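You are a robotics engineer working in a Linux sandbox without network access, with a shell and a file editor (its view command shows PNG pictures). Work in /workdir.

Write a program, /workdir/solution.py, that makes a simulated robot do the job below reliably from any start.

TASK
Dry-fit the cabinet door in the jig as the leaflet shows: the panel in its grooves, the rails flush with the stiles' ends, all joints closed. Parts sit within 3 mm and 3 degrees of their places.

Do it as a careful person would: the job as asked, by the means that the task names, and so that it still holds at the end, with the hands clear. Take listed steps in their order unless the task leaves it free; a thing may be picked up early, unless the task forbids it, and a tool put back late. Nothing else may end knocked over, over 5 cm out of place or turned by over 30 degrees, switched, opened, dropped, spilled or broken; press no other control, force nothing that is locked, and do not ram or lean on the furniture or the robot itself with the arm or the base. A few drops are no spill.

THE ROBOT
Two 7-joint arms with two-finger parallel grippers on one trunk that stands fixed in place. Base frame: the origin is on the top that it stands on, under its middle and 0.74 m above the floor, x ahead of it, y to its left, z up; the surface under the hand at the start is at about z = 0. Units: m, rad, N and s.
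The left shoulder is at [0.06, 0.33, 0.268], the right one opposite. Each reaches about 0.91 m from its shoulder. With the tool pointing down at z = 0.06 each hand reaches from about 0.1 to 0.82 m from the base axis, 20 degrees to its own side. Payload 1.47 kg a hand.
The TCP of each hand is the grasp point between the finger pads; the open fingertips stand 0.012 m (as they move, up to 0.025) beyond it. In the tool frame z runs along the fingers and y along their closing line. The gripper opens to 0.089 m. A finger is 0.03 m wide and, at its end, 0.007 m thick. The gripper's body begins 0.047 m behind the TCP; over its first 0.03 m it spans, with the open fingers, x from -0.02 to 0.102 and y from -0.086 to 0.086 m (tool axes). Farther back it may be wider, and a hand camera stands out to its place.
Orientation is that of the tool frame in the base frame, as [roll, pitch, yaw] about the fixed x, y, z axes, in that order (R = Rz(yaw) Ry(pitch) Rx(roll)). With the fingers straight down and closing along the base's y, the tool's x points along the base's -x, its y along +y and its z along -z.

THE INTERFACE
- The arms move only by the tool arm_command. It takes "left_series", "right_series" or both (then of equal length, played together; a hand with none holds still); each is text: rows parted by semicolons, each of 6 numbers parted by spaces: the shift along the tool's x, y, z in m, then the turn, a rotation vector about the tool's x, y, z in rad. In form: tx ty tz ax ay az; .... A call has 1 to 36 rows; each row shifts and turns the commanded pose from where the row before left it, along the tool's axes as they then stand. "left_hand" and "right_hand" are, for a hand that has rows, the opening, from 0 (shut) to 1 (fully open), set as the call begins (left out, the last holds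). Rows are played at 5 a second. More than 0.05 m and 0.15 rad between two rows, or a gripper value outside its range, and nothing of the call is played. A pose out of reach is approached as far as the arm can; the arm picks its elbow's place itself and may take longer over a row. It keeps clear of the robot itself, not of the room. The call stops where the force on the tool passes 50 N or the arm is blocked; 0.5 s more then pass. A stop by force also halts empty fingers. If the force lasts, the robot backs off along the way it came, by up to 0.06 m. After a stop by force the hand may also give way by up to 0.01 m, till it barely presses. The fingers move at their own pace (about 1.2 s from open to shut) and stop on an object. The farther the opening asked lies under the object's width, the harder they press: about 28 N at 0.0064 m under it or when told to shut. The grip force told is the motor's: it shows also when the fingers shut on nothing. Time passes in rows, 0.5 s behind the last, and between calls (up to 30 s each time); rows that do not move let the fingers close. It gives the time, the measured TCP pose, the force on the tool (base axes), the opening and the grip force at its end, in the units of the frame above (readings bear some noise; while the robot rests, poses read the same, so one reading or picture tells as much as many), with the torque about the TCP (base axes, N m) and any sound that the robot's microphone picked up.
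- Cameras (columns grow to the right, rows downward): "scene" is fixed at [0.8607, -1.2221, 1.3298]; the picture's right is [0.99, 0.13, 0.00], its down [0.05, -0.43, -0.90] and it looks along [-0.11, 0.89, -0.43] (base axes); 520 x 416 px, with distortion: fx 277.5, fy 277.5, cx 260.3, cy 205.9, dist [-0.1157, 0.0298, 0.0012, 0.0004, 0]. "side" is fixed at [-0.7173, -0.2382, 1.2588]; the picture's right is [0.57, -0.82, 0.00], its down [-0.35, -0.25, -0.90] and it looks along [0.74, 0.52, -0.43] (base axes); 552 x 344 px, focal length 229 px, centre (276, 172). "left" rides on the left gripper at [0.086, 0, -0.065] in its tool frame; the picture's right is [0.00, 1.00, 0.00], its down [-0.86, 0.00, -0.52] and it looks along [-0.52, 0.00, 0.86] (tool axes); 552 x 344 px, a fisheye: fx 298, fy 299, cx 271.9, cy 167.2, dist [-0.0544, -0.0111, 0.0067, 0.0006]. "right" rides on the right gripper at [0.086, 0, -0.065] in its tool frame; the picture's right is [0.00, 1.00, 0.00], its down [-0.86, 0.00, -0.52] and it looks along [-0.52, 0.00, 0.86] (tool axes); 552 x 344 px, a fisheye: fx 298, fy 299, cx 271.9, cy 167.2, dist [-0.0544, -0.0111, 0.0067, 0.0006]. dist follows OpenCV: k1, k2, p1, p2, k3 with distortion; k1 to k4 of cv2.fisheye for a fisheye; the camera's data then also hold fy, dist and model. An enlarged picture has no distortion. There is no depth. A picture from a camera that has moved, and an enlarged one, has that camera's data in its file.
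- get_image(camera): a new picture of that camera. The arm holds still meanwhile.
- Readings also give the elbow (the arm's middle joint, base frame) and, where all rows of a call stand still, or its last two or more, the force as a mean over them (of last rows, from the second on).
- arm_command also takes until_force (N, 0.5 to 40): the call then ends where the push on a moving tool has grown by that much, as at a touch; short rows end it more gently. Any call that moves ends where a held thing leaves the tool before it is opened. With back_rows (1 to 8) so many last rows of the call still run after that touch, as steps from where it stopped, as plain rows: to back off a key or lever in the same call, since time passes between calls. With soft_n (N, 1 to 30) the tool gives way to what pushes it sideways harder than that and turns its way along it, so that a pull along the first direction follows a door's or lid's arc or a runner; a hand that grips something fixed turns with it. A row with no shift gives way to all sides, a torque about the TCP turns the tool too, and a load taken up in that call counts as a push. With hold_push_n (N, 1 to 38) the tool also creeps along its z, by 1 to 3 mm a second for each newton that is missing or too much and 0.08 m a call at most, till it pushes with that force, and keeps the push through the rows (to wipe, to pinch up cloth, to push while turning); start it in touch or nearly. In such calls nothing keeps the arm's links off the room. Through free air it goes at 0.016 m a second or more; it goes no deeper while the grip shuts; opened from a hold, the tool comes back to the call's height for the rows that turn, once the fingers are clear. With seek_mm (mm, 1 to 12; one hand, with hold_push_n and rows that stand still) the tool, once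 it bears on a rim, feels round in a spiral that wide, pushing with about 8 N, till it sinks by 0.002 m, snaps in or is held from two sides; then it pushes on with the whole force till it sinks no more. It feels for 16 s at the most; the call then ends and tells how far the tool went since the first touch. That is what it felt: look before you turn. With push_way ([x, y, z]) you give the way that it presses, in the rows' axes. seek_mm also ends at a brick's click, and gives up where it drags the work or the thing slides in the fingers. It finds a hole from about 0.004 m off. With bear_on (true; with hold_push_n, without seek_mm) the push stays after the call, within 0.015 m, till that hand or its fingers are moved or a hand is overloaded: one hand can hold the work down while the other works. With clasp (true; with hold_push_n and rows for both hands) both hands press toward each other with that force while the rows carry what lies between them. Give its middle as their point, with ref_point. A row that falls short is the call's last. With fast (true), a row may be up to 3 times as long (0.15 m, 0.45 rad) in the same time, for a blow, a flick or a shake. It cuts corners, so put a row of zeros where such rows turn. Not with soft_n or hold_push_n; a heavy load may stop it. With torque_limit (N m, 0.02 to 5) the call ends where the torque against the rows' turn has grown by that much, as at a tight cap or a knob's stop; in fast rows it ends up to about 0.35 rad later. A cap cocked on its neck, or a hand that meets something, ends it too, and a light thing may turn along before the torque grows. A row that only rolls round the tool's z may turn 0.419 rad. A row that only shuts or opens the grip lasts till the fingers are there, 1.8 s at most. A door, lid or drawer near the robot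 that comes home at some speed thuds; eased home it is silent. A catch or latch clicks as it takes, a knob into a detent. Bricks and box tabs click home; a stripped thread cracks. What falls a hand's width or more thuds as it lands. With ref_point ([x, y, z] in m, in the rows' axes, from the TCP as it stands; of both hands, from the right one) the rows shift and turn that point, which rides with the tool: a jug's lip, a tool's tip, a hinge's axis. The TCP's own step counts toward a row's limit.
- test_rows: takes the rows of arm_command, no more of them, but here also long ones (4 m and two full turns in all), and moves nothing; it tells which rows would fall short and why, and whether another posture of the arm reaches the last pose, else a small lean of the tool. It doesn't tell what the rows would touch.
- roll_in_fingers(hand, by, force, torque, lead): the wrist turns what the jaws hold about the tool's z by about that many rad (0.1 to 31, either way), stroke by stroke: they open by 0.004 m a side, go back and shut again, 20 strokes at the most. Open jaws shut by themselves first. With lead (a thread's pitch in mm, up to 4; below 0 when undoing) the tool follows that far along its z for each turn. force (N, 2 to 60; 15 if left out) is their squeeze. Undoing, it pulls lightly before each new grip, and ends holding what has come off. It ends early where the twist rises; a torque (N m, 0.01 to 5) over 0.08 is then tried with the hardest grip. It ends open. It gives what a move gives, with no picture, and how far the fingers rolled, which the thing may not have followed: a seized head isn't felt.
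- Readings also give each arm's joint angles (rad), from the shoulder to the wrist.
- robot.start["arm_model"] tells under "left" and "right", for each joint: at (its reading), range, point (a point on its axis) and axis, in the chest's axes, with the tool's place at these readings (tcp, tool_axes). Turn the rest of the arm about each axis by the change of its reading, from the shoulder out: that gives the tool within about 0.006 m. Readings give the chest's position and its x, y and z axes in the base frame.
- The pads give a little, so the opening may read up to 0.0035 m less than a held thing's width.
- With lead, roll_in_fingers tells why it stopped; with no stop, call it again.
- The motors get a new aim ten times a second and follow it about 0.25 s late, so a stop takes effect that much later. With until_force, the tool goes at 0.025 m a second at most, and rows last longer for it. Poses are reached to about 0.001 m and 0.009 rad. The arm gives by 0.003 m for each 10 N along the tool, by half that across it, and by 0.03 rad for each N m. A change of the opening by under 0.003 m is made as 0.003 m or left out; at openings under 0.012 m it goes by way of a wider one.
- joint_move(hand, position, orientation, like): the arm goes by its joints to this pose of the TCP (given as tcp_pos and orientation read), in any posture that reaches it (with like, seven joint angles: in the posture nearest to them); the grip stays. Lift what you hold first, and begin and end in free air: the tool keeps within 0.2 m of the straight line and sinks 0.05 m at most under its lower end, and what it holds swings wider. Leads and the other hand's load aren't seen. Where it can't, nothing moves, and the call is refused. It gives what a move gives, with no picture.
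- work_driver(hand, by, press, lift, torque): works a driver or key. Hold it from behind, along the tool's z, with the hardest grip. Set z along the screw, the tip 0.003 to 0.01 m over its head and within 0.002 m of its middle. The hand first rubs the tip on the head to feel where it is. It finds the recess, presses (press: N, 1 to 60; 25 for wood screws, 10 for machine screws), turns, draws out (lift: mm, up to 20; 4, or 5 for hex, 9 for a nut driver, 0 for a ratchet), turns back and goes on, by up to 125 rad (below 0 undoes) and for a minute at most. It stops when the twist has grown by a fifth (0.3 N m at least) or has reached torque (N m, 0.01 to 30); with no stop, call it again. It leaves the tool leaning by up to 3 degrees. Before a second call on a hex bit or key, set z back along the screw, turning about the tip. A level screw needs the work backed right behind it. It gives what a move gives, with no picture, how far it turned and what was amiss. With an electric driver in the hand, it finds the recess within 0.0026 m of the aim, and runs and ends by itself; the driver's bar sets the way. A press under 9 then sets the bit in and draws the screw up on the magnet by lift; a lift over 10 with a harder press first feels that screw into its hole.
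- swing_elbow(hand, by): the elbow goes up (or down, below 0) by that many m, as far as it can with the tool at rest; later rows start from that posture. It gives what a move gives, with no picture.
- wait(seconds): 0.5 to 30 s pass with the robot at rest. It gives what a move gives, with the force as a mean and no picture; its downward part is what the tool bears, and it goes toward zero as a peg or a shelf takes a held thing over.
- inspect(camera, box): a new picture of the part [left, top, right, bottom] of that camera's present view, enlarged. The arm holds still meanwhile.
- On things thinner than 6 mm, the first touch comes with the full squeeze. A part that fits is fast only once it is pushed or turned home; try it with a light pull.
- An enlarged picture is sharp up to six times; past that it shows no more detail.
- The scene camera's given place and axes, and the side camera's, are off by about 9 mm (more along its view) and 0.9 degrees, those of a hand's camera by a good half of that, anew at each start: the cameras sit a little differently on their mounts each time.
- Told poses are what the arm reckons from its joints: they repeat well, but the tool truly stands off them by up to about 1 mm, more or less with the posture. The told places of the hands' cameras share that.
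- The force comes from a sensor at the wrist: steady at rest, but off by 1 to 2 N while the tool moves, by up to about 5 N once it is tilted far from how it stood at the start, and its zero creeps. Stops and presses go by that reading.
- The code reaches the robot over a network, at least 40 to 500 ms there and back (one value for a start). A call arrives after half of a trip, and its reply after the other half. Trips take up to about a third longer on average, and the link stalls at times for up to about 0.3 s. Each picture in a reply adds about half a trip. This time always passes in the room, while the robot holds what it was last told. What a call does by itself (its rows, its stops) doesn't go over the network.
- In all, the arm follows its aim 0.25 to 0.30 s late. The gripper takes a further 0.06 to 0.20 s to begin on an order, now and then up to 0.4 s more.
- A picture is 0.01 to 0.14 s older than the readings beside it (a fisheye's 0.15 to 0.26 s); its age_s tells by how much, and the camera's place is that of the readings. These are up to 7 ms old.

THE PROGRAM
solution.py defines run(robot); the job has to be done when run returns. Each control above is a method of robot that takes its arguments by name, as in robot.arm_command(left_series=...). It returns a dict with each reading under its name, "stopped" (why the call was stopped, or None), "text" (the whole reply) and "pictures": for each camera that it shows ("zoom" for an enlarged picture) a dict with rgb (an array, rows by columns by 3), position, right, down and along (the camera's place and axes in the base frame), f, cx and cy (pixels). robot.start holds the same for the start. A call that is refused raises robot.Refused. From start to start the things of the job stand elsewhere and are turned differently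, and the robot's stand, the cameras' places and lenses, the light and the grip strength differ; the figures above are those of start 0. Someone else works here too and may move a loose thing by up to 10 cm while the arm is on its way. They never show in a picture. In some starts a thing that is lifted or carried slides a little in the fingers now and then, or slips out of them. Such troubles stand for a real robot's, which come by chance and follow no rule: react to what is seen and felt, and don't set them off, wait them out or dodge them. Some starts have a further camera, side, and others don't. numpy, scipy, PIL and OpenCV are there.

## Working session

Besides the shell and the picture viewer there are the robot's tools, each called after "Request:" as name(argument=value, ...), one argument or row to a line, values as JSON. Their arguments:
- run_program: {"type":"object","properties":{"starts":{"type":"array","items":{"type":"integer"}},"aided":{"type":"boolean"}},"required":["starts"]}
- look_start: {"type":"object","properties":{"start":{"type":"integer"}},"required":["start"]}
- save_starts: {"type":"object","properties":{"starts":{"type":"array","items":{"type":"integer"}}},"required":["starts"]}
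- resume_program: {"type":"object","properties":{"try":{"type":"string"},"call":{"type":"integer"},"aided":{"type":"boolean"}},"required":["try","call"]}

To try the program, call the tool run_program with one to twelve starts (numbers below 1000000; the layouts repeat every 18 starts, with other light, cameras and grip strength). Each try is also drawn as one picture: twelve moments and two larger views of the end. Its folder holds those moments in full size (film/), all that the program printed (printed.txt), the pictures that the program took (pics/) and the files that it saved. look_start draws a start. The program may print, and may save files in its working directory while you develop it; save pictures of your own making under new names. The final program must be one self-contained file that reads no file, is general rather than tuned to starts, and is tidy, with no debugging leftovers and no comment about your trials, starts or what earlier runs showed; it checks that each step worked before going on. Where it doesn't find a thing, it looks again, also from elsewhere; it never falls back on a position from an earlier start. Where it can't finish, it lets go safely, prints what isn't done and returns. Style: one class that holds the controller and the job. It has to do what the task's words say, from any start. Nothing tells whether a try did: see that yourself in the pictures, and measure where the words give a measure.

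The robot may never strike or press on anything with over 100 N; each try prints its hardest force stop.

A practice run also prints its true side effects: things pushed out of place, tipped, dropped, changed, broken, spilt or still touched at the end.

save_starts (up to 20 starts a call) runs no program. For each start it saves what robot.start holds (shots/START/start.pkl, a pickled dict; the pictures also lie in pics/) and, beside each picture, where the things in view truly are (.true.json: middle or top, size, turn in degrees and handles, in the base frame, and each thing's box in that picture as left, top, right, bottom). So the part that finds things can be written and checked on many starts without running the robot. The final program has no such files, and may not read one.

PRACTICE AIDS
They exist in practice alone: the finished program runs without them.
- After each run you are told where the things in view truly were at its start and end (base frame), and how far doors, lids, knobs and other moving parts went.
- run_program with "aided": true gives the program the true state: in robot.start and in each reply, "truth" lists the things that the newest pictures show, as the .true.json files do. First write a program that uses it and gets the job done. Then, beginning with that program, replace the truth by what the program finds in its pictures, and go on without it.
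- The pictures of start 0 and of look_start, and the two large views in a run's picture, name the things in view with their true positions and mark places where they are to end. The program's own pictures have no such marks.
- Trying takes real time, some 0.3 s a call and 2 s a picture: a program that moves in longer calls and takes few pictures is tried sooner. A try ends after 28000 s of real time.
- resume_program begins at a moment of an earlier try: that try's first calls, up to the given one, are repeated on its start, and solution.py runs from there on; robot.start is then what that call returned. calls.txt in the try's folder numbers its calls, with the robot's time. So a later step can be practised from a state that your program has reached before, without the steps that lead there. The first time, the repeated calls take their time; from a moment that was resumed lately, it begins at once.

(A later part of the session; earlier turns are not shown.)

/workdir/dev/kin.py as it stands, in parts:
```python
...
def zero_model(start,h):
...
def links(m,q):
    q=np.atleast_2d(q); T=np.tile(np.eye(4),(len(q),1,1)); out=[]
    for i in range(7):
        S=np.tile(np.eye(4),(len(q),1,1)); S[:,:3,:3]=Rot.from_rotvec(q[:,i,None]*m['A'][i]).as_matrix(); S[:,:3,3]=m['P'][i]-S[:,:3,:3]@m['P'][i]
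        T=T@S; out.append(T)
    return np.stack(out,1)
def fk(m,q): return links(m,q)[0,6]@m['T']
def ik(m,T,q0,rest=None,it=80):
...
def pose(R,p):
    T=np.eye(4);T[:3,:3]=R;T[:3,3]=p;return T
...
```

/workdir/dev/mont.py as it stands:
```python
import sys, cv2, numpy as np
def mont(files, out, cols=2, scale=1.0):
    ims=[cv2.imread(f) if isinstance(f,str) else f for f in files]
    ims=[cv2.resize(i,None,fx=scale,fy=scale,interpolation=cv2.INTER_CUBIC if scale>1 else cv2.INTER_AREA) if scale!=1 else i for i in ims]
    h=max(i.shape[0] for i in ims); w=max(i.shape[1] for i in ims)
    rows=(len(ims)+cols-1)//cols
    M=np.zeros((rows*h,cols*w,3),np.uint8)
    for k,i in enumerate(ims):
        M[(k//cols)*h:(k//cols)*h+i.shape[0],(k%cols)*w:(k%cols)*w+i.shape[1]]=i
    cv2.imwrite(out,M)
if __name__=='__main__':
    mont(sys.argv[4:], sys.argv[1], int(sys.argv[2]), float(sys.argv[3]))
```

View /workdir/view/c.png

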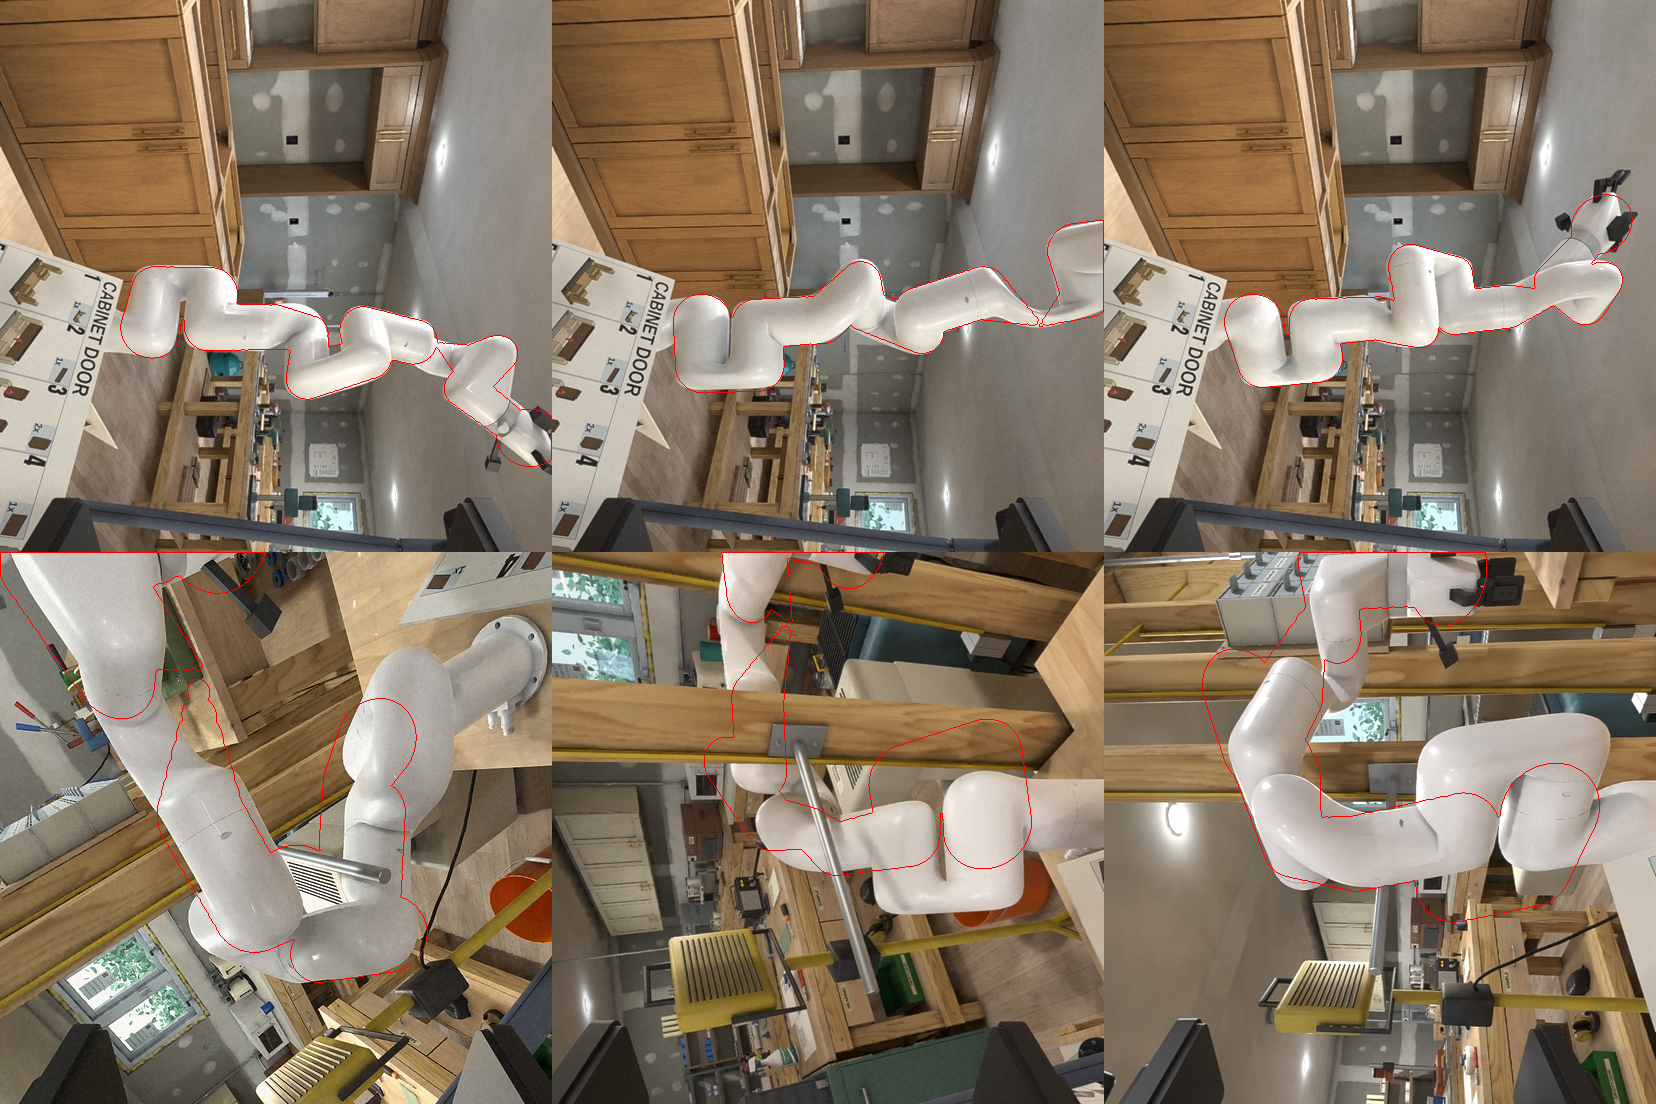

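```bash
cd /workdir
cat > dev/coll.py <<'EOF'
import sys; sys.path.insert(0,'dev')
from kin import *
np.set_printoptions(precision=3,suppress=True,linewidth=170)
NODES=np.array([[0,0,-.006,.268,.054],[1,0,.075,.27,.05],[1,0,.073,.375,.05],[1,0,0,.374,.045],[2,0,.003,.498,.042],[2,.047,.035,.564,.038],[3,.053,-.073,.56,.04],[3,-.026,-.072,.646,.039],[3,-.025,0,.642,.043],[4,-.025,0,.745,.042],[4,-.025,-.05,.83,.032],[4,-.025,-.053,.903,.037],[5,-.025,.025,.903,.037],[5,-.101,0,.893,.038],[6,-.101,0,1.0,.04],[6,-.101,0,1.08,.04]])
st=pickle.load(open('shots/14/start.pkl','rb')); ml=zero_model(st,'left')
HAND=np.array([[0,.055,-.06,.03],[0,-.055,-.06,.03],[0,.048,-.005,.02],[0,-.048,-.005,.02],[.09,0,-.07,.022],[-.045,0,-.09,.03]])
def balls(q,K=5):
    L=links(ml,q); idx=NODES[:,0].astype(int); n=NODES[:,1:4]*[1,-1,1]+[.06,.33,0]
    X=np.einsum('knij,nj->kni',L[:,idx,:3,:3],n)+L[:,idx,:3,3]
    t=np.linspace(0,1,K,endpoint=False)[:,None]
    X=(X[:,:-1,None]*(1-t)+X[:,1:,None]*t).reshape(len(L),-1,3); r=(NODES[:-1,None,4:]*(1-t)+NODES[1:,None,4:]*t).ravel()
    T=L[:,6]@ml['T']; H=np.einsum('kij,nj->kni',T[:,:3,:3],HAND[:,:3])+T[:,None,:3,3]
    return np.concatenate([X,H],1),np.r_[r,HAND[:,3]]
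def seg(X,a,b,r):
    a=np.array(a);d=np.array(b)-a; t=np.clip((X-a)@d/(d@d),0,1); return np.linalg.norm(X-a-t[...,None]*d,axis=-1)-r
def box(X,lo,hi):
    d=np.maximum(np.array(lo)-X,X-np.array(hi)); return np.linalg.norm(np.maximum(d,0),axis=-1)+np.minimum(d.max(-1),0)
def gaps(q):
    X,r=balls(q)
    return np.stack([seg(X,[0,.15,.46],[0,.52,.46],.008),box(X,[-.055,.515,-1],[.05,.62,2]),seg(X,[-.0,0,.15],[-.16,0,.72],.018),seg(X,[-.11,-.04,.78],[-.11,.04,.78],.05),box(X,[-.45,.2,-1],[-.3,.47,.72]),box(X,[.08,-.27,0],[.22,.27,.265]),X[...,2]-.1],-1)-r[:,None]
if __name__=='__main__':
    def show(n,q):
        g=gaps(np.array(q))[0]; print(n,g.min(0),g.argmin(0)[:3]/5)
    for q in ([-0.656,-0.782,0.469,2.445,0.328,1.421,2.751],[-0.639,-0.775,0.431,2.485,0.333,1.368,2.649],[-0.471,-0.675,0.099,2.679,0.389,1.134,1.815],[-0.583,-0.754,0.335,2.33,0.279,1.518,2.623],[0.302,-0.677,0.105,2.361,0.087,1.438,-2.616]): show('blocked',q)
    for s in list(range(18))+[18,20,21,32,1000,1001]: show(s,pickle.load(open(f'shots/{s}/start.pkl','rb'))['left_joint angles'])
EOF
python3 dev/coll.py
```

```text
Traceback (most recent call last):
  File "/workdir/dev/coll.py", line 24, in <module>
    for q in ([-0.656,-0.782,0.469,2.445,0.328,1.421,2.751],[-0.639,-0.775,0.431,2.485,0.333,1.368,2.649],[-0.471,-0.675,0.099,2.679,0.389,1.134,1.815],[-0.583,-0.754,0.335,2.33,0.279,1.518,2.623],[0.302,-0.677,0.105,2.361,0.087,1.438,-2.616]): show('blocked',q)
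                                                                                                                                                                                                                                                     ~~~~^^^^^^^^^^^^^
  File "/workdir/dev/coll.py", line 23, in show
    g=gaps(np.array(q))[0]; print(n,g.min(0),g.argmin(0)[:3]/5)
      ~~~~^^^^^^^^^^^^^
  File "/workdir/dev/coll.py", line 20, in gaps
    return np.stack([seg(X,[0,.15,.46],[0,.52,.46],.008),box(X,[-.055,.515,-1],[.05,.62,2]),seg(X,[-.0,0,.15],[-.16,0,.72],.018),seg(X,[-.11,-.04,.78],[-.11,.04,.78],.05),box(X,[-.45,.2,-1],[-.3,.47,.72]),box(X,[.08,-.27,0],[.22,.27,.265]),X[...,2]-.1],-1)-r[:,None]
           ~~~~~~~~~~~~~~~~~~~~~~~~~~~~~~~~~~~~~~~~~~~~~~~~~~~~~~~~~~~~~~~~~~~~~~~~~~~~~~~~~~~~~~~~~~~~~~~~~~~~~~~~~~~~~~~~~~~~~~~~~~~~~~~~~~~~~~~~~~~~~~~~~~~~~~~~~~~~~~~~~~~~~~~~~~~~~~~~~~~~~~~~~~~~~~~~~~~~~~~~~~~~~~~~~~~~~~~~~~~~~~~~~~~~~~~~~~~~~~~~~~~~~^~~~~~~~~~
ValueError: operands could not be broadcast together with shapes (1,1206,7) (81,1) 
```

```bash
cd /workdir; sed -i "s/X=np.einsum('knij,nj->kni',L\[:,idx,:3,:3\],n)+L\[:,idx,:3,3\]/M=L[:,idx]; X=np.einsum('knij,nj->kni',M[...,:3,:3],n)+M[...,:3,3]/" dev/coll.py; python3 dev/coll.py
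```

```text
blocked [ 0.015  0.126  0.12   0.214  0.175 -0.046  0.114] [4.6 0.  5. ]
blocked [ 0.016  0.126  0.125  0.22   0.173 -0.046  0.114] [4.4 0.  5. ]
blocked [ 0.012  0.109  0.175  0.231  0.167 -0.045  0.098] [3.8 7.  5. ]
blocked [ 0.019  0.126  0.139  0.209  0.168 -0.046  0.114] [4.4 0.  5. ]
blocked [ 0.02   0.04   0.199  0.268  0.165 -0.013  0.114] [3.6 6.  1. ]
0 [ 0.023  0.126  0.114  0.205  0.165 -0.046  0.114] [4.6 0.  5. ]
1 [ 0.017 -0.002  0.202  0.322  0.089 -0.004  0.114] [8.8 6.6 1. ]
2 [ 0.06  -0.013  0.204  0.432  0.133 -0.002  0.114] [4.6 8.6 1. ]
3 [ 0.022  0.127  0.091  0.202  0.152 -0.045  0.114] [4.8 0.  5. ]
4 [ 0.025  0.088  0.181  0.246  0.151 -0.045  0.114] [3.6 7.  2. ]
5 [ 0.035  0.015  0.201  0.3    0.084 -0.007  0.114] [9.  6.6 1. ]
6 [ 0.054 -0.021  0.202  0.424  0.112 -0.004  0.114] [3.6 8.6 1. ]
7 [ 0.045  0.019  0.201  0.29   0.108 -0.008  0.114] [6.4 6.2 1. ]
8 [ 0.049  0.029  0.2    0.278  0.114 -0.01   0.114] [6.4 6.  1. ]
9 [ 0.056 -0.011  0.202  0.424  0.117 -0.005  0.114] [3.6 8.8 1. ]
10 [ 0.018  0.127  0.087  0.206  0.157 -0.044  0.114] [4.8 0.  5. ]
11 [ 0.054  0.031  0.2    0.267  0.114 -0.01   0.114] [6.2 6.2 1. ]
12 [ 0.018  0.126  0.132  0.194  0.17  -0.046  0.114] [4.4 0.  5. ]
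13 [ 0.042  0.024  0.2    0.289  0.116 -0.009  0.114] [8.6 6.  1. ]
14 [0.017 0.037 0.247 0.277 0.275 0.009 0.114] [ 3.8 10.   4. ]
15 [ 0.03   0.126  0.115  0.194  0.144 -0.046  0.114] [4.6 0.  5. ]
16 [0.032 0.034 0.255 0.277 0.292 0.009 0.114] [ 3.6 10.   4. ]
17 [ 0.031  0.126  0.165  0.232  0.161 -0.046  0.114] [3.6 0.  5. ]
18 [ 0.037  0.126  0.099  0.204  0.132 -0.046  0.114] [4.8 0.  5. ]
20 [ 0.044  0.096  0.178  0.247  0.13  -0.045  0.114] [3.6 7.  2. ]
21 [ 0.016  0.127  0.102  0.194  0.159 -0.045  0.114] [4.8 0.  5. ]
32 [ 0.027  0.126  0.102  0.211  0.156 -0.046  0.114] [4.8 0.  5. ]
1000 [0.018 0.063 0.246 0.282 0.282 0.009 0.114] [3.8 7.  4. ]
1001 [ 0.048  0.03   0.199  0.292  0.132 -0.013  0.114] [3.6 6.2 1. ]
```

```bash
cd /workdir; cat > dev/coll.py <<'EOF'
import sys; sys.path.insert(0,'dev')
from kin import *
import itertools
np.set_printoptions(precision=3,suppress=True,linewidth=170)
LINKS={1:[(0,.075,.27,.05),(0,.073,.375,.05),(0,0,.385,.047)],
 2:[(0,0,.44,.043),(0,0,.498,.042),(.047,.035,.564,.038),(.053,-.04,.56,.041)],
 3:[(.053,-.073,.56,.04),(-.026,-.072,.646,.039),(-.025,0,.642,.043),(-.025,0,.715,.043)],
 4:[(-.025,0,.745,.042),(-.025,-.05,.83,.032),(-.025,-.053,.903,.037)],
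 5:[(-.025,.025,.903,.037),(-.025,-.02,.903,.037),(-.101,0,.893,.038),(-.101,0,.96,.04)],
 6:[(-.101,0,1.0,.04),(-.101,0,1.08,.04)]}
B=[]
for k,v in LINKS.items():
    v=np.array(v); B+=[np.r_[k,b] for b in v]
    for a,b in itertools.combinations(v,2):
        n=int(np.ceil(np.linalg.norm((a-b)[:3])/0.025)); B+=[np.r_[k,c] for c in np.linspace(a,b,n+1)[1:-1]]
HAND=np.array([[0,.055,-.06,.03],[0,-.055,-.06,.03],[0,.048,-.005,.02],[0,-.048,-.005,.02],[.09,0,-.07,.022],[-.045,0,-.09,.03]])
B+=[np.r_[6,-.101-h[0],h[1],1.15+h[2],h[3]] for h in HAND]
B=np.array(B); idx=B[:,0].astype(int)
st=pickle.load(open('shots/14/start.pkl','rb')); ml=zero_model(st,'left')
def balls(q):
    L=links(ml,q); n=B[:,1:4]*[1,-1,1]+[.06,.33,0]
    return np.concatenate([n[idx==k]@L[:,k,:3,:3].transpose(0,2,1)+L[:,k,None,:3,3] for k in range(1,7)],1),B[:,4]
def seg(X,a,b,r):
    a=np.array(a);d=np.array(b)-a; t=np.clip((X-a)@d/(d@d),0,1); return np.linalg.norm(X-a-t[...,None]*d,axis=-1)-r
def box(X,lo,hi):
    d=np.maximum(np.array(lo)-X,X-np.array(hi)); return np.linalg.norm(np.maximum(d,0),axis=-1)+np.minimum(d.max(-1),0)
def gaps(q):
    X,r=balls(q); far=np.where(idx>1,0,1)
    return np.stack([seg(X,[0,.15,.46],[0,.52,.46],.009),box(X,[-.045,.517,-1],[.045,.606,2]),seg(X,[-.0,0,.15],[-.16,0,.72],.018),seg(X,[-.11,-.04,.78],[-.11,.04,.78],.05),box(X,[-.45,.2,-1],[-.3,.47,.72]),box(X,[.08,-.27,0],[.22,.27,.265])+far,X[...,2]-.1,seg(X,[.06,.33,0],[.06,.33,.27],.08)+np.where(idx>3,0,1),box(X,[-.05,.9,-1],[.05,2,2])],-1)-r[:,None]
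if __name__=='__main__':
    def show(n,q):
        g=gaps(np.array(q))[0]; print(n,g.min(0)[:3],idx[g.argmin(0)[:3]])
    for q in ([-0.656,-0.782,0.469,2.445,0.328,1.421,2.751],[-0.639,-0.775,0.431,2.485,0.333,1.368,2.649],[-0.471,-0.675,0.099,2.679,0.389,1.134,1.815],[-0.583,-0.754,0.335,2.33,0.279,1.518,2.623],[0.302,-0.677,0.105,2.361,0.087,1.438,-2.616]): show('blocked',q)
    for s in (0,1,2,6,9,10,12,14,21,1000): show(s,pickle.load(open(f'shots/{s}/start.pkl','rb'))['left_joint angles'])
EOF
python3 dev/coll.py
cat > dev/esc.py <<'EOF'
from coll import *
from scipy import ndimage
# grid over j1..j4 with links 1..4, widest path
g1=np.arange(-3.0,3.01,.075); g2=np.arange(-2.0,2.01,.06); g3=np.arange(-3,3.01,.15); g4=np.arange(0,3.11,.155)
Q=np.stack(np.meshgrid(g1,g2,g3,g4,indexing='ij'),-1).reshape(-1,4); C=np.zeros(len(Q),np.float32)
sel=[np.r_[k,b] for k in (1,2,3) for b in LINKS[k]]+[np.r_[2,.026,-.02,.5,.042],np.r_[2,.024,.018,.53,.04],np.r_[3,.014,-.036,.6,.041],np.r_[3,.014,-.036,.64,.041],np.r_[3,.014,-.072,.6,.04],np.r_[3,-.025,-.036,.645,.041],np.r_[3,-.025,0,.68,.043]]+[np.r_[3,-.025,0,z,.042] for z in (.76,.8,.85,.9)]
sel=np.array(sel); k=sel[:,0].astype(int); n=sel[:,1:4]*[1,-1,1]+[.06,.33,0]
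for i in range(0,len(Q),50000):
    q=Q[i:i+50000]; L=links(ml,np.c_[q,np.zeros((len(q),3))]).astype(np.float32)
    X=np.stack([L[:,kk,:3,:3]@nn+L[:,kk,:3,3] for kk,nn in zip(k,n)],1)
    C[i:i+50000]=(np.minimum.reduce([seg(X,[0,.15,.46],[0,.52,.46],.009),box(X,[-.045,.517,-1],[.045,.606,2]),seg(X,[-.0,0,.15],[-.16,0,.72],.018),seg(X,[-.11,-.04,.78],[-.11,.04,.78],.05),box(X,[-.45,.2,-1],[-.3,.47,.72]),box(X,[.08,-.27,0],[.22,.27,.265])+(k<2),X[...,2]-.05])-sel[:,4]).min(1)
C=C.reshape(len(g1),len(g2),len(g3),len(g4)); np.save('/tmp/C.npy',C)
def ix(q): return tuple(int(np.abs(g-v).argmin()) for g,v in zip((g1,g2,g3,g4),q))
a=ix([-.4,-1,0,2.1]); 
for th in np.arange(0,.05,.005):
    lab,_=ndimage.label(C>th,np.ones((3,3,3,3))); print(round(th,3),lab[a]>0,lab[a]==lab[ix([0,.5,0,1.3])],lab[a]==lab[ix([-2.8,-.5,2.8,1.3])])
EOF
cd dev && sed -i "s#open('shots#open('/workdir/shots#" coll.py && time python3 esc.py
```

```text
blocked [0.001 0.19  0.12 ] [2 1 2]
blocked [0.001 0.188 0.125] [2 3 2]
blocked [-0.005  0.111  0.175] [2 3 2]
blocked [0.002 0.174 0.139] [2 3 2]
blocked [0.    0.042 0.199] [2 3 1]
0 [0.01  0.192 0.114] [2 1 2]
1 [0.012 0.006 0.202] [3 3 1]
2 [0.046 0.001 0.204] [2 3 1]
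6 [ 0.041 -0.006  0.202] [2 3 1]
9 [0.043 0.005 0.202] [2 3 1]
10 [0.012 0.198 0.087] [2 1 2]
12 [0.002 0.186 0.132] [2 1 2]
14 [0.01  0.042 0.246] [2 4 2]
21 [0.006 0.195 0.102] [2 4 2]
1000 [0.012 0.064 0.246] [2 3 2]
0.0 True True True
0.005 True True True
0.01 True True True
0.015 True False True
0.02 True False True
0.025 True False True
0.03 True False False
0.035 True False False
0.04 True False False
0.045 True False False
real	1m1.178s
user	0m56.933s
sys	0m3.965s
```

```bash
cd /workdir
cat dev/kin.py - > solution.py <<'EOF'
def run(robot):
    np.set_printoptions(precision=3,suppress=True,linewidth=170)
    m=zero_model(robot.start,'left'); S={'r':robot.start}; log=[]
    def q(): return np.array(S['r']['left_joint angles'])
    def rows(T,n,tag):
        q0=q(); T0=pose(Rot.from_euler('xyz',S['r']['left_orientation']).as_matrix(),S['r']['left_tcp_pos'])
        if T is None: T=T0
        rv=Rot.from_matrix(T0[:3,:3].T@T[:3,:3]).as_rotvec(); out=[]; qq=q0
        for i in range(n):
            Ri=T0[:3,:3]@Rot.from_rotvec(rv*i/n).as_matrix(); out.append(np.r_[Ri.T@(T[:3,3]-T0[:3,3])/n,rv/n])
            qq,_=ik(m,pose(T0[:3,:3]@Rot.from_rotvec(rv*(i+1)/n).as_matrix(),T0[:3,3]+(T[:3,3]-T0[:3,3])*(i+1)/n),qq,it=6)
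        S['r']=robot.arm_command(left_series=';'.join(' '.join('%.6f'%v for v in r) for r in out))
        print(tag,n,q(),'dev from pinv',(q()-qq)[[0,2,4]],S['r']['left_elbow'],S['r']['stopped'] or ''); log.append((q0,T,n,q()))
    def swing(by):
        try: S['r']=robot.swing_elbow(hand='left',by=by); print('swing',by,q(),S['r']['left_elbow'],S['r']['stopped'],S['r']['time_s'])
        except robot.Refused as e: print(e)
    def jm(qq):
        T=fk(m,qq); p,_=ik(m,T,q(),it=10)
        S['r']=robot.joint_move(hand='left',position=T[:3,3].tolist(),orientation=Rot.from_matrix(T[:3,:3]).as_euler('xyz').tolist(),like=list(map(float,qq)))
        print('jm',np.array(qq)[:3],'pinv',p[:3],'->',q(),S['r']['stopped'])
    jm([-1.9,-0.4,0.9,2.0,0.1,1.3,1.5])
    rows(None,5,'zero')
    jm([-2.1,-0.5,1.4,1.9,0.1,1.3,1.0])
    rows(None,5,'zero')
    jm([-2.4,-0.5,2.0,1.7,0.1,1.3,0.5])
    jm([-2.7,-0.5,2.6,1.5,0.1,1.3,0])
    rows(None,10,'zero')
    T=fk(m,q())
    for d,n in (([0,0,-.01],10),([0,0,0],10),([0,0,-.03],2),([0,0,0],2),([0,.15,0],10),([0,0,0],10),([0,-.1,0],10),([0,0,0],10),([0,0,.05],30),([0,0,0],30)):
        rows(pose(T[:3,:3],T[:3,3]+d),n,str(d))
    swing(-0.02); swing(-0.03); rows(None,10,'zero')
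    rows(pose(T[:3,:3],T[:3,3]+[0,0,.02]),10,'up');rows(T,10,'back')
    swing(0.01); swing(0.003); swing(0.1)
    pickle.dump(log,open('log.pkl','wb'))
EOF
```

```text
(no output)
```

Request:
run_program(
  starts=[14],
  aided=true,
)

```text
start 14: the program ran to its end; ended at 64 s after 25 calls; force stops 0; side effects: none; picture: runs/010_start14/film.png
truly, at the start (base frame, m): door jig middle [0.455, 0.03, 0.055], turned 117.0 degrees; grooved stile middle [0.518, -0.375, 0.033], turned 19.0 degrees; tenoned rail middle [0.373, 0.409, 0.047], turned -56.0 degrees; tenoned rail middle [0.475, 0.237, 0.015], turned 140.0 degrees; thin door panel middle [0.445, 0.36, 0.056], turned 90.0 degrees; grooved stile middle [0.524, -0.279, 0.038], turned 173.0 degrees; leaflet middle [0.186, -0.047, 0.133], turned 86.0 degrees
truly, at the end (base frame, m): door jig middle [0.455, 0.03, 0.055], turned 117.0 degrees; grooved stile middle [0.518, -0.375, 0.033], turned 19.0 degrees; tenoned rail middle [0.373, 0.409, 0.047], turned -56.0 degrees; tenoned rail middle [0.475, 0.237, 0.015], turned 140.0 degrees; thin door panel middle [0.445, 0.36, 0.056], turned 90.0 degrees; grooved stile middle [0.524, -0.279, 0.038], turned 173.0 degrees; rail board middle [0.49, 0.36, 0.012], turned 90.0 degrees; leaflet middle [0.186, -0.047, 0.133], turned 86.0 degrees
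rom pinv [ 0.005 -0.003  0.001] [0.169, 0.2439, 0.5311] 
jm [-2.4 -0.5  2. ] pinv [-2.399 -0.501  1.999] -> [-2.372 -0.527  1.957  1.702  0.134  1.3    0.476] None
jm [-2.7 -0.5  2.6] pinv [-2.498 -0.588  2.309] -> [-2.613 -0.531  2.48   1.497  0.162  1.307 -0.042] None
zero 10 [-2.613 -0.531  2.48   1.497  0.162  1.307 -0.04 ] dev from pinv [-0.    -0.    -0.001] [0.235, 0.2649, 0.5] 
[0, 0, -0.01] 10 [-2.609 -0.539  2.477  1.515  0.171  1.286 -0.045] dev from pinv [ 0.003 -0.006  0.005] [0.2369, 0.2641, 0.498] 
[0, 0, 0] 10 [-2.606 -0.534  2.47   1.499  0.169  1.306 -0.045] dev from pinv [ 0.002 -0.004  0.003] [0.235, 0.264, 0.4989] 
[0, 0, -0.03] 2 [-2.595 -0.562  2.464  1.548  0.194  1.236 -0.054] dev from pinv [ 0.01  -0.016  0.011] [0.2401, 0.2589, 0.494] 
[0, 0, 0] 2 [-2.609 -0.529  2.477  1.503  0.164  1.304 -0.044] dev from pinv [-0.015  0.024 -0.014] [0.234, 0.265, 0.5] 
[0, 0.15, 0] 10 [-2.78  -0.644  2.314  1.421  0.291  1.306 -0.363] dev from pinv [ 0.083 -0.132  0.09 ] [0.2649, 0.294, 0.4809] 
[0, 0, 0] 10 [-2.508 -0.588  2.325  1.487  0.253  1.323 -0.096] dev from pinv [ 0.    -0.    -0.004] [0.2379, 0.2471, 0.492] 
[0, -0.1, 0] 10 [-2.384 -0.616  2.353  1.426  0.281  1.374  0.061] dev from pinv [ 0.01  -0.012  0.007] [0.231, 0.2199, 0.486] 
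[0, 0, 0] 10 [-2.489 -0.586  2.299  1.499  0.274  1.321 -0.11 ] dev from pinv [ 0.012 -0.016  0.009] [0.236, 0.245, 0.493] 
[0, 0, 0.05] 30 [-2.512 -0.571  2.29   1.375  0.248  1.452 -0.105] dev from pinv [-0.003  0.003 -0.005] [0.2349, 0.252, 0.4959] 
[0, 0, 0] 30 [-2.496 -0.583  2.313  1.497  0.265  1.321 -0.103] dev from pinv [-0.001  0.008 -0.006] [0.2359, 0.2463, 0.493] 
swing -0.02 [-2.388 -0.682  2.117  1.48   0.412  1.37  -0.195] [0.2408, 0.2219, 0.4781] None 50.1
swing -0.03 [-2.293 -0.829  1.899  1.463  0.604  1.445 -0.304] [0.2483, 0.192, 0.4529] None 51.4
zero 10 [-2.295 -0.829  1.901  1.463  0.604  1.445 -0.304] dev from pinv [-0.003  0.002 -0.001] [0.2482, 0.1921, 0.4541] 
up 10 [-2.299 -0.812  1.885  1.431  0.59   1.478 -0.298] dev from pinv [ 0.    -0.002  0.003] [0.2461, 0.196, 0.4581] 
back 10 [-2.292 -0.833  1.897  1.464  0.607  1.438 -0.304] dev from pinv [-0.002 -0.001  0.002] [0.248, 0.192, 0.4528] 
swing 0.01 [-2.304 -0.803  1.932  1.468  0.572  1.422 -0.284] [0.2461, 0.196, 0.4581] None 60.9
swing 0.003 [-2.304 -0.805  1.932  1.468  0.574  1.422 -0.284] [0.2461, 0.196, 0.4581] None 62.0
swing 0.1 [-2.731 -0.492  2.642  1.496  0.075  1.3    0.017] [0.234, 0.2809, 0.5038] None 63.6
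```

```bash
cd /workdir; head -12 $(ls -d runs/* | tail -1)/printed.txt
```

```text
jm [-1.9 -0.4  0.9] pinv [-1.51  -0.277  0.602] -> [-1.838 -0.372  0.857  2.     0.065  1.297  1.532] None
zero 5 [-1.838 -0.372  0.857  2.     0.065  1.297  1.532] dev from pinv [ 0.001 -0.001  0.001] [0.118, 0.2689, 0.5529] 
jm [-2.1 -0.5  1.4] pinv [-1.793 -0.084  1.309] -> [-2.101 -0.487  1.407  1.897  0.086  1.304  1.007] None
zero 5 [-2.094 -0.487  1.403  1.901  0.087  1.297  1.011] dev from pinv [ 0.005 -0.003  0.001] [0.169, 0.2439, 0.5311] 
jm [-2.4 -0.5  2. ] pinv [-2.399 -0.501  1.999] -> [-2.372 -0.527  1.957  1.702  0.134  1.3    0.476] None
jm [-2.7 -0.5  2.6] pinv [-2.498 -0.588  2.309] -> [-2.613 -0.531  2.48   1.497  0.162  1.307 -0.042] None
zero 10 [-2.613 -0.531  2.48   1.497  0.162  1.307 -0.04 ] dev from pinv [-0.    -0.    -0.001] [0.235, 0.2649, 0.5] 
[0, 0, -0.01] 10 [-2.609 -0.539  2.477  1.515  0.171  1.286 -0.045] dev from pinv [ 0.003 -0.006  0.005] [0.2369, 0.2641, 0.498] 
[0, 0, 0] 10 [-2.606 -0.534  2.47   1.499  0.169  1.306 -0.045] dev from pinv [ 0.002 -0.004  0.003] [0.235, 0.264, 0.4989] 
[0, 0, -0.03] 2 [-2.595 -0.562  2.464  1.548  0.194  1.236 -0.054] dev from pinv [ 0.01  -0.016  0.011] [0.2401, 0.2589, 0.494] 
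[0, 0, 0] 2 [-2.609 -0.529  2.477  1.503  0.164  1.304 -0.044] dev from pinv [-0.015  0.024 -0.014] [0.234, 0.265, 0.5] 
[0, 0.15, 0] 10 [-2.78  -0.644  2.314  1.421  0.291  1.306 -0.363] dev from pinv [ 0.083 -0.132  0.09 ] [0.2649, 0.294, 0.4809] 
```

```bash
cd /workdir
cat > dev/vis.py <<'EOF'
import sys; sys.path.insert(0,'/workdir/dev')
from kin import *
from mont import mont
from types import SimpleNamespace as NS
from scipy.spatial import ConvexHull
from scipy.optimize import least_squares
np.set_printoptions(precision=4,suppress=True,linewidth=170)
def prism(outline,axis,lo,hi):
    o=np.array(outline,float); return np.array([np.insert(o,axis,v,axis=1) for v in (lo,hi)])/1000
def block(x0,x1,y0,y1,z0,z1): return prism([(x0,y0),(x1,y0),(x1,y1),(x0,y1)],2,z0,z1)
def model(prisms,step=0.004,counts=None):
    planes=[np.unique(ConvexHull(p.reshape(-1,3)).equations.round(7),axis=0) for p in prisms]
    E=[]
    for p in prisms:
        E+=list(zip(p[0],p[1]))+[e for ring in p for e in zip(ring,np.roll(ring,1,0))]
    counts=counts or [max(1,int(round(np.linalg.norm(b-a)/step))) for a,b in E]
    P=np.concatenate([a+(b-a)*((np.arange(n)+.5)/n)[:,None] for (a,b),n in zip(E,counts)])
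    D=np.concatenate([np.tile((b-a)/np.linalg.norm(b-a),(n,1)) for (a,b),n in zip(E,counts)])
    return NS(planes=planes,P=P,D=D,counts=counts,eid=np.repeat(np.arange(len(E)),counts))
def inside(m,X,grow=0):
    return np.any([(X@p[:,:3].T+p[:,3]).max(-1)<grow for p in m.planes],0)
def sharp(m):
    u=np.cross(m.D,[.53,.61,.59]); u/=np.linalg.norm(u,axis=1)[:,None]; v=np.cross(m.D,u); a=np.arange(72)*np.pi/36+.01
    f=inside(m,m.P[:,None]+2e-4*(u[:,None]*np.cos(a)[:,None]+v[:,None]*np.sin(a)[:,None])).mean(1)
    return (np.abs(f-.5)>.03)&(f<.97),f
def hidden(m,eye,X,shrink=2e-4):
    out=np.zeros(len(X),bool)
    for p in m.planes:
        a=p[:,:3]@eye+p[:,3]+shrink; d=(X-eye)@p[:,:3].T; t=-a/np.where(np.abs(d)<1e-12,1e-12,d)
        out|=np.where(d<0,t,0).max(1)<np.where(d>=0,t,1).min(1).clip(max=1)
    return out
def ap(T,X): return X@T[:3,:3].T+T[:3,3]
def inv(T): return pose(T[:3,:3].T,-T[:3,:3].T@T[:3,3])
def tw(x): return pose(Rot.from_rotvec(x[3:]).as_matrix(),x[:3])
def view(c):
    R=Rot.from_matrix(np.c_[c['right'],c['down'],c['along']]).as_matrix()
    return NS(told=pose(R,c['position']),T=pose(R,c['position']),f=c['f'],c=np.array([c['cx'],c['cy']])-.5,rgb=c['rgb'],log=cv2.GaussianBlur(np.log(c['rgb'].astype(np.float32)+20),(0,0),.7),tool=c.get('tool'))
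def px(v,X,T=None):
    Y=ap(inv(v.T if T is None else T),X); return v.c+v.f*Y[...,:2]/Y[...,2:]
def peaks(v,uv,t,reach):
    n=np.c_[-t[:,1],t[:,0]]; s=np.arange(-reach-2,reach+3.)
    G=(uv[:,None,None]+s[:,None,None]*n[:,None,None]+np.array([-2.,-1,0,1,2])[:,None]*t[:,None,None]).astype(np.float32).reshape(len(uv),-1,2)
    I=cv2.remap(v.log,G,None,cv2.INTER_LINEAR,borderMode=cv2.BORDER_REPLICATE).reshape(len(uv),len(s),5,3).mean(2)
    g=np.linalg.norm(I[:,2:]-I[:,:-2],axis=2)/2
    a,b,c=g[:,:-2],g[:,1:-1],g[:,2:]; ok=(b>=a)&(b>c)
    return n,s[2:-2]+np.where(ok,.5*(a-c)/np.minimum(a-2*b+c,-1e-9),0),np.where(ok,b,0)
def match(v,m,T,keep,reach,others=()):
    X=ap(T,m.P); uv=px(v,X)
    ok=keep&(uv.min(1)>6)&(uv.max(1)<545)&~hidden(m,ap(inv(T),v.T[:3,3]),m.P)
    for mo,To in others: ok&=~hidden(mo,ap(inv(To),v.T[:3,3]),ap(inv(To),X))
    i=np.flatnonzero(ok)
    if not len(i): return i,np.zeros((0,2)),np.zeros(0),np.zeros(0)
    t=px(v,X[i]+1e-3*m.D[i]@T[:3,:3].T)-uv[i]; t/=np.linalg.norm(t,axis=1)[:,None]
    n,s,g=peaks(v,uv[i],t,reach); w=np.minimum(g/.06,1)*(g>.012)*np.exp(-.5*(s/(.6*reach))**2); k=w.argmax(1); r=np.arange(len(i))
    return i,n,(uv[i]*n).sum(1)+s[r,k],np.minimum(g[r,k]/.06,1)*(w[r,k]>0)
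def draw(v,items,scale=2):
    im=cv2.resize(v.rgb[:,:,::-1],None,fx=scale,fy=scale,interpolation=cv2.INTER_CUBIC)
    for m,T in items:
        ok=sharp(m)[0]&~hidden(m,ap(inv(T),v.T[:3,3]),m.P)
        for p in (px(v,ap(T,m.P[ok]))+.5)*scale-.5:
            if np.abs(p).max()<5000: cv2.circle(im,(int(p[0]*16),int(p[1]*16)),12,(255,0,0),-1,cv2.LINE_AA,4)
    return im
def jig(d,counts=None):
    hx,hy,t,bx,by,bz,c0,c1,ci,co,cz,cw,ch,p0,p1,py,pz,pw,ph=d
    S=[block(-hx,hx,-hy,hy,0,t),block(-bx,bx,-by,by,t,bz)]
    for a in (1,-1):
        S.append(prism([(a*p0,bz),(a*p1,bz),(a*p1,pz),(a*(p0+pw),pz),(a*p0,pz-ph)],1,-py,py))
        for b in (1,-1): S.append(prism([(b*ci,bz),(b*co,bz),(b*co,cz),(b*(ci+cw),cz),(b*ci,cz-ch)],0,a*c0,a*c1))
    return model(S,counts=counts)
EOF
cat > dev/fitjig.py <<'EOF'
from vis import *
names='hx,hy,t,bx,by,bz,c0,c1,ci,co,cz,cw,ch,p0,p1,py,pz,pw,ph'.split(',')
d0=np.array([145,70,4,145,50,16,50,110,10,40,46,3,6,120.5,145,20,110,4,8.])
sets=[('004_start0',[0,1,2,5,6],(0.466,0.02,-102)),('008_start0',[0,1,2,3],(0.466,0.02,-102)),('008_start6',[0,1,2,3],(0.446,0.035,142)),('008_start14',[0,1,2,3],(0.455,0.03,117))]
V=[[view(c) for i,c in enumerate(pickle.load(open(f'/workdir/runs/{r}/pics.pkl','rb'))) if i in k] for r,k,_ in sets]
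V=[V[0]+V[1]]+V[2:]; sets=sets[1:]
x=np.r_[d0/1000,np.concatenate([np.r_[p[0],p[1],np.radians(p[2]),np.zeros(6)] for _,_,p in sets]),np.zeros(3*sum(map(len,V))),0]
x0=x.copy(); counts=jig(d0).counts; nd=len(d0)
def unpack(x):
    out=[];k=nd+9*len(V)
    for s,vs in enumerate(V):
        y=x[nd+9*s:nd+9*s+9]; T=tw(np.r_[y[0],y[1],0,0,0,y[2]])
        for v in vs:
            C=v.told@tw(y[3:]); C[:3,3]+=x[k:k+3]; k+=3; out.append((v,T,C))
    return out
for reach,free in ((16,0),(12,0),(8,0),(8,1),(6,1),(4,1),(3,1),(2,1),(2,1)):
    m=jig(x[:nd]*1000,counts); keep=sharp(m)[0]; M=[]
    for v,T,C in unpack(x): v.T=C; M.append(match(v,m,T,keep,reach))
    B=np.array([(jig(x[:nd]*1000+e*.01,counts).P-m.P)*1e5 for e in np.eye(nd)]); xd=x[:nd].copy()
    def res(x):
        P=m.P+np.tensordot(x[:nd]-xd,B,1)
        return np.concatenate([(((px(v,ap(T,P[i]),C)))*n).sum(1)*w-s*w for (v,T,C),(i,n,s,w) in zip(unpack(x),M)])
    sig=np.r_[np.full(nd,.003 if free else 1e-5),np.full(9*len(V),.01),np.full(len(x)-nd-9*len(V),2e-4 if reach<7 else 2e-5)]
    for it in range(4):
        r=res(x); J=np.array([(res(x+e*1e-6)-r)*1e6 for e in np.eye(len(x))]).T; w=1/(1+(r/(reach/4))**2)
        x=x-np.linalg.solve(J.T@(J*w[:,None])+np.diag(sig**-2),J.T@(w*r)+(x-x0)/sig**2)
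    print(reach,np.median(np.abs(r)))
print({n:round(float(v*1000),2) for n,v in zip(names,x)}); y=x[nd:nd+9*len(V)].reshape(-1,9); print(y,np.degrees(y[:,2])); print((x[nd+9*len(V):-1].reshape(-1,3)*1000).round(1).T)
pickle.dump((x,nd),open('/tmp/jigfit.pkl','wb'))
m=jig(x[:nd]*1000); U=unpack(x)
mont([draw(U[k][0],[(m,U[k][1])],1.5) for k in (1,2,10,15)],'/workdir/view/c.png',2,1)
EOF
cd dev; time python3 fitjig.py
```

```text
16 1.9972984086527958
12 1.1969386796199046
8 0.7976569293480225
8 0.5817563983577543
6 0.44029349232300774
4 0.35790158473746203
3 0.29999476060078223
2 0.23101617320740786
2 0.2178187171768542
{'hx': 143.19, 'hy': 68.97, 't': 9.47, 'bx': 144.58, 'by': 49.84, 'bz': 19.0, 'c0': 49.85, 'c1': 109.72, 'ci': 9.97, 'co': 39.92, 'cz': 50.07, 'cw': 2.86, 'ch': 4.21, 'p0': 120.64, 'p1': 144.69, 'py': 18.96, 'pz': 109.8, 'pw': 3.94, 'ph': 8.12}
[[ 0.4653  0.0197 -1.7856 -0.0022  0.0036  0.0026 -0.0018 -0.0112  0.0011]
 [ 0.4467  0.0351  2.4811  0.0052  0.0035  0.0025 -0.0025 -0.0005  0.0012]
 [ 0.4543  0.0312  2.035   0.0033  0.0014 -0.0174 -0.0016 -0.005  -0.0098]] [-102.3091  142.1559  116.5992]
[[ 0.   0.  -0.3 -0.3  0.3 -0.1 -0.   0.   0.3 -0.   0.2 -0.1 -0.  -0.1  0.1 -0.   0. ]
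 [-0.2  0.6  0.1 -0.8  0.2  0.1 -0.2  0.2  0.  -0.2  0.1  0.   0.  -0.2  0.1 -0.1  0.2]
 [-0.1 -0.3  0.2  0.   0.3 -0.1 -0.3 -0.1  0.3 -0.   0.2 -0.  -0.1  0.   0.2  0.1 -0.3]]
real	0m8.799s
user	0m12.498s
sys	0m0.303s
```

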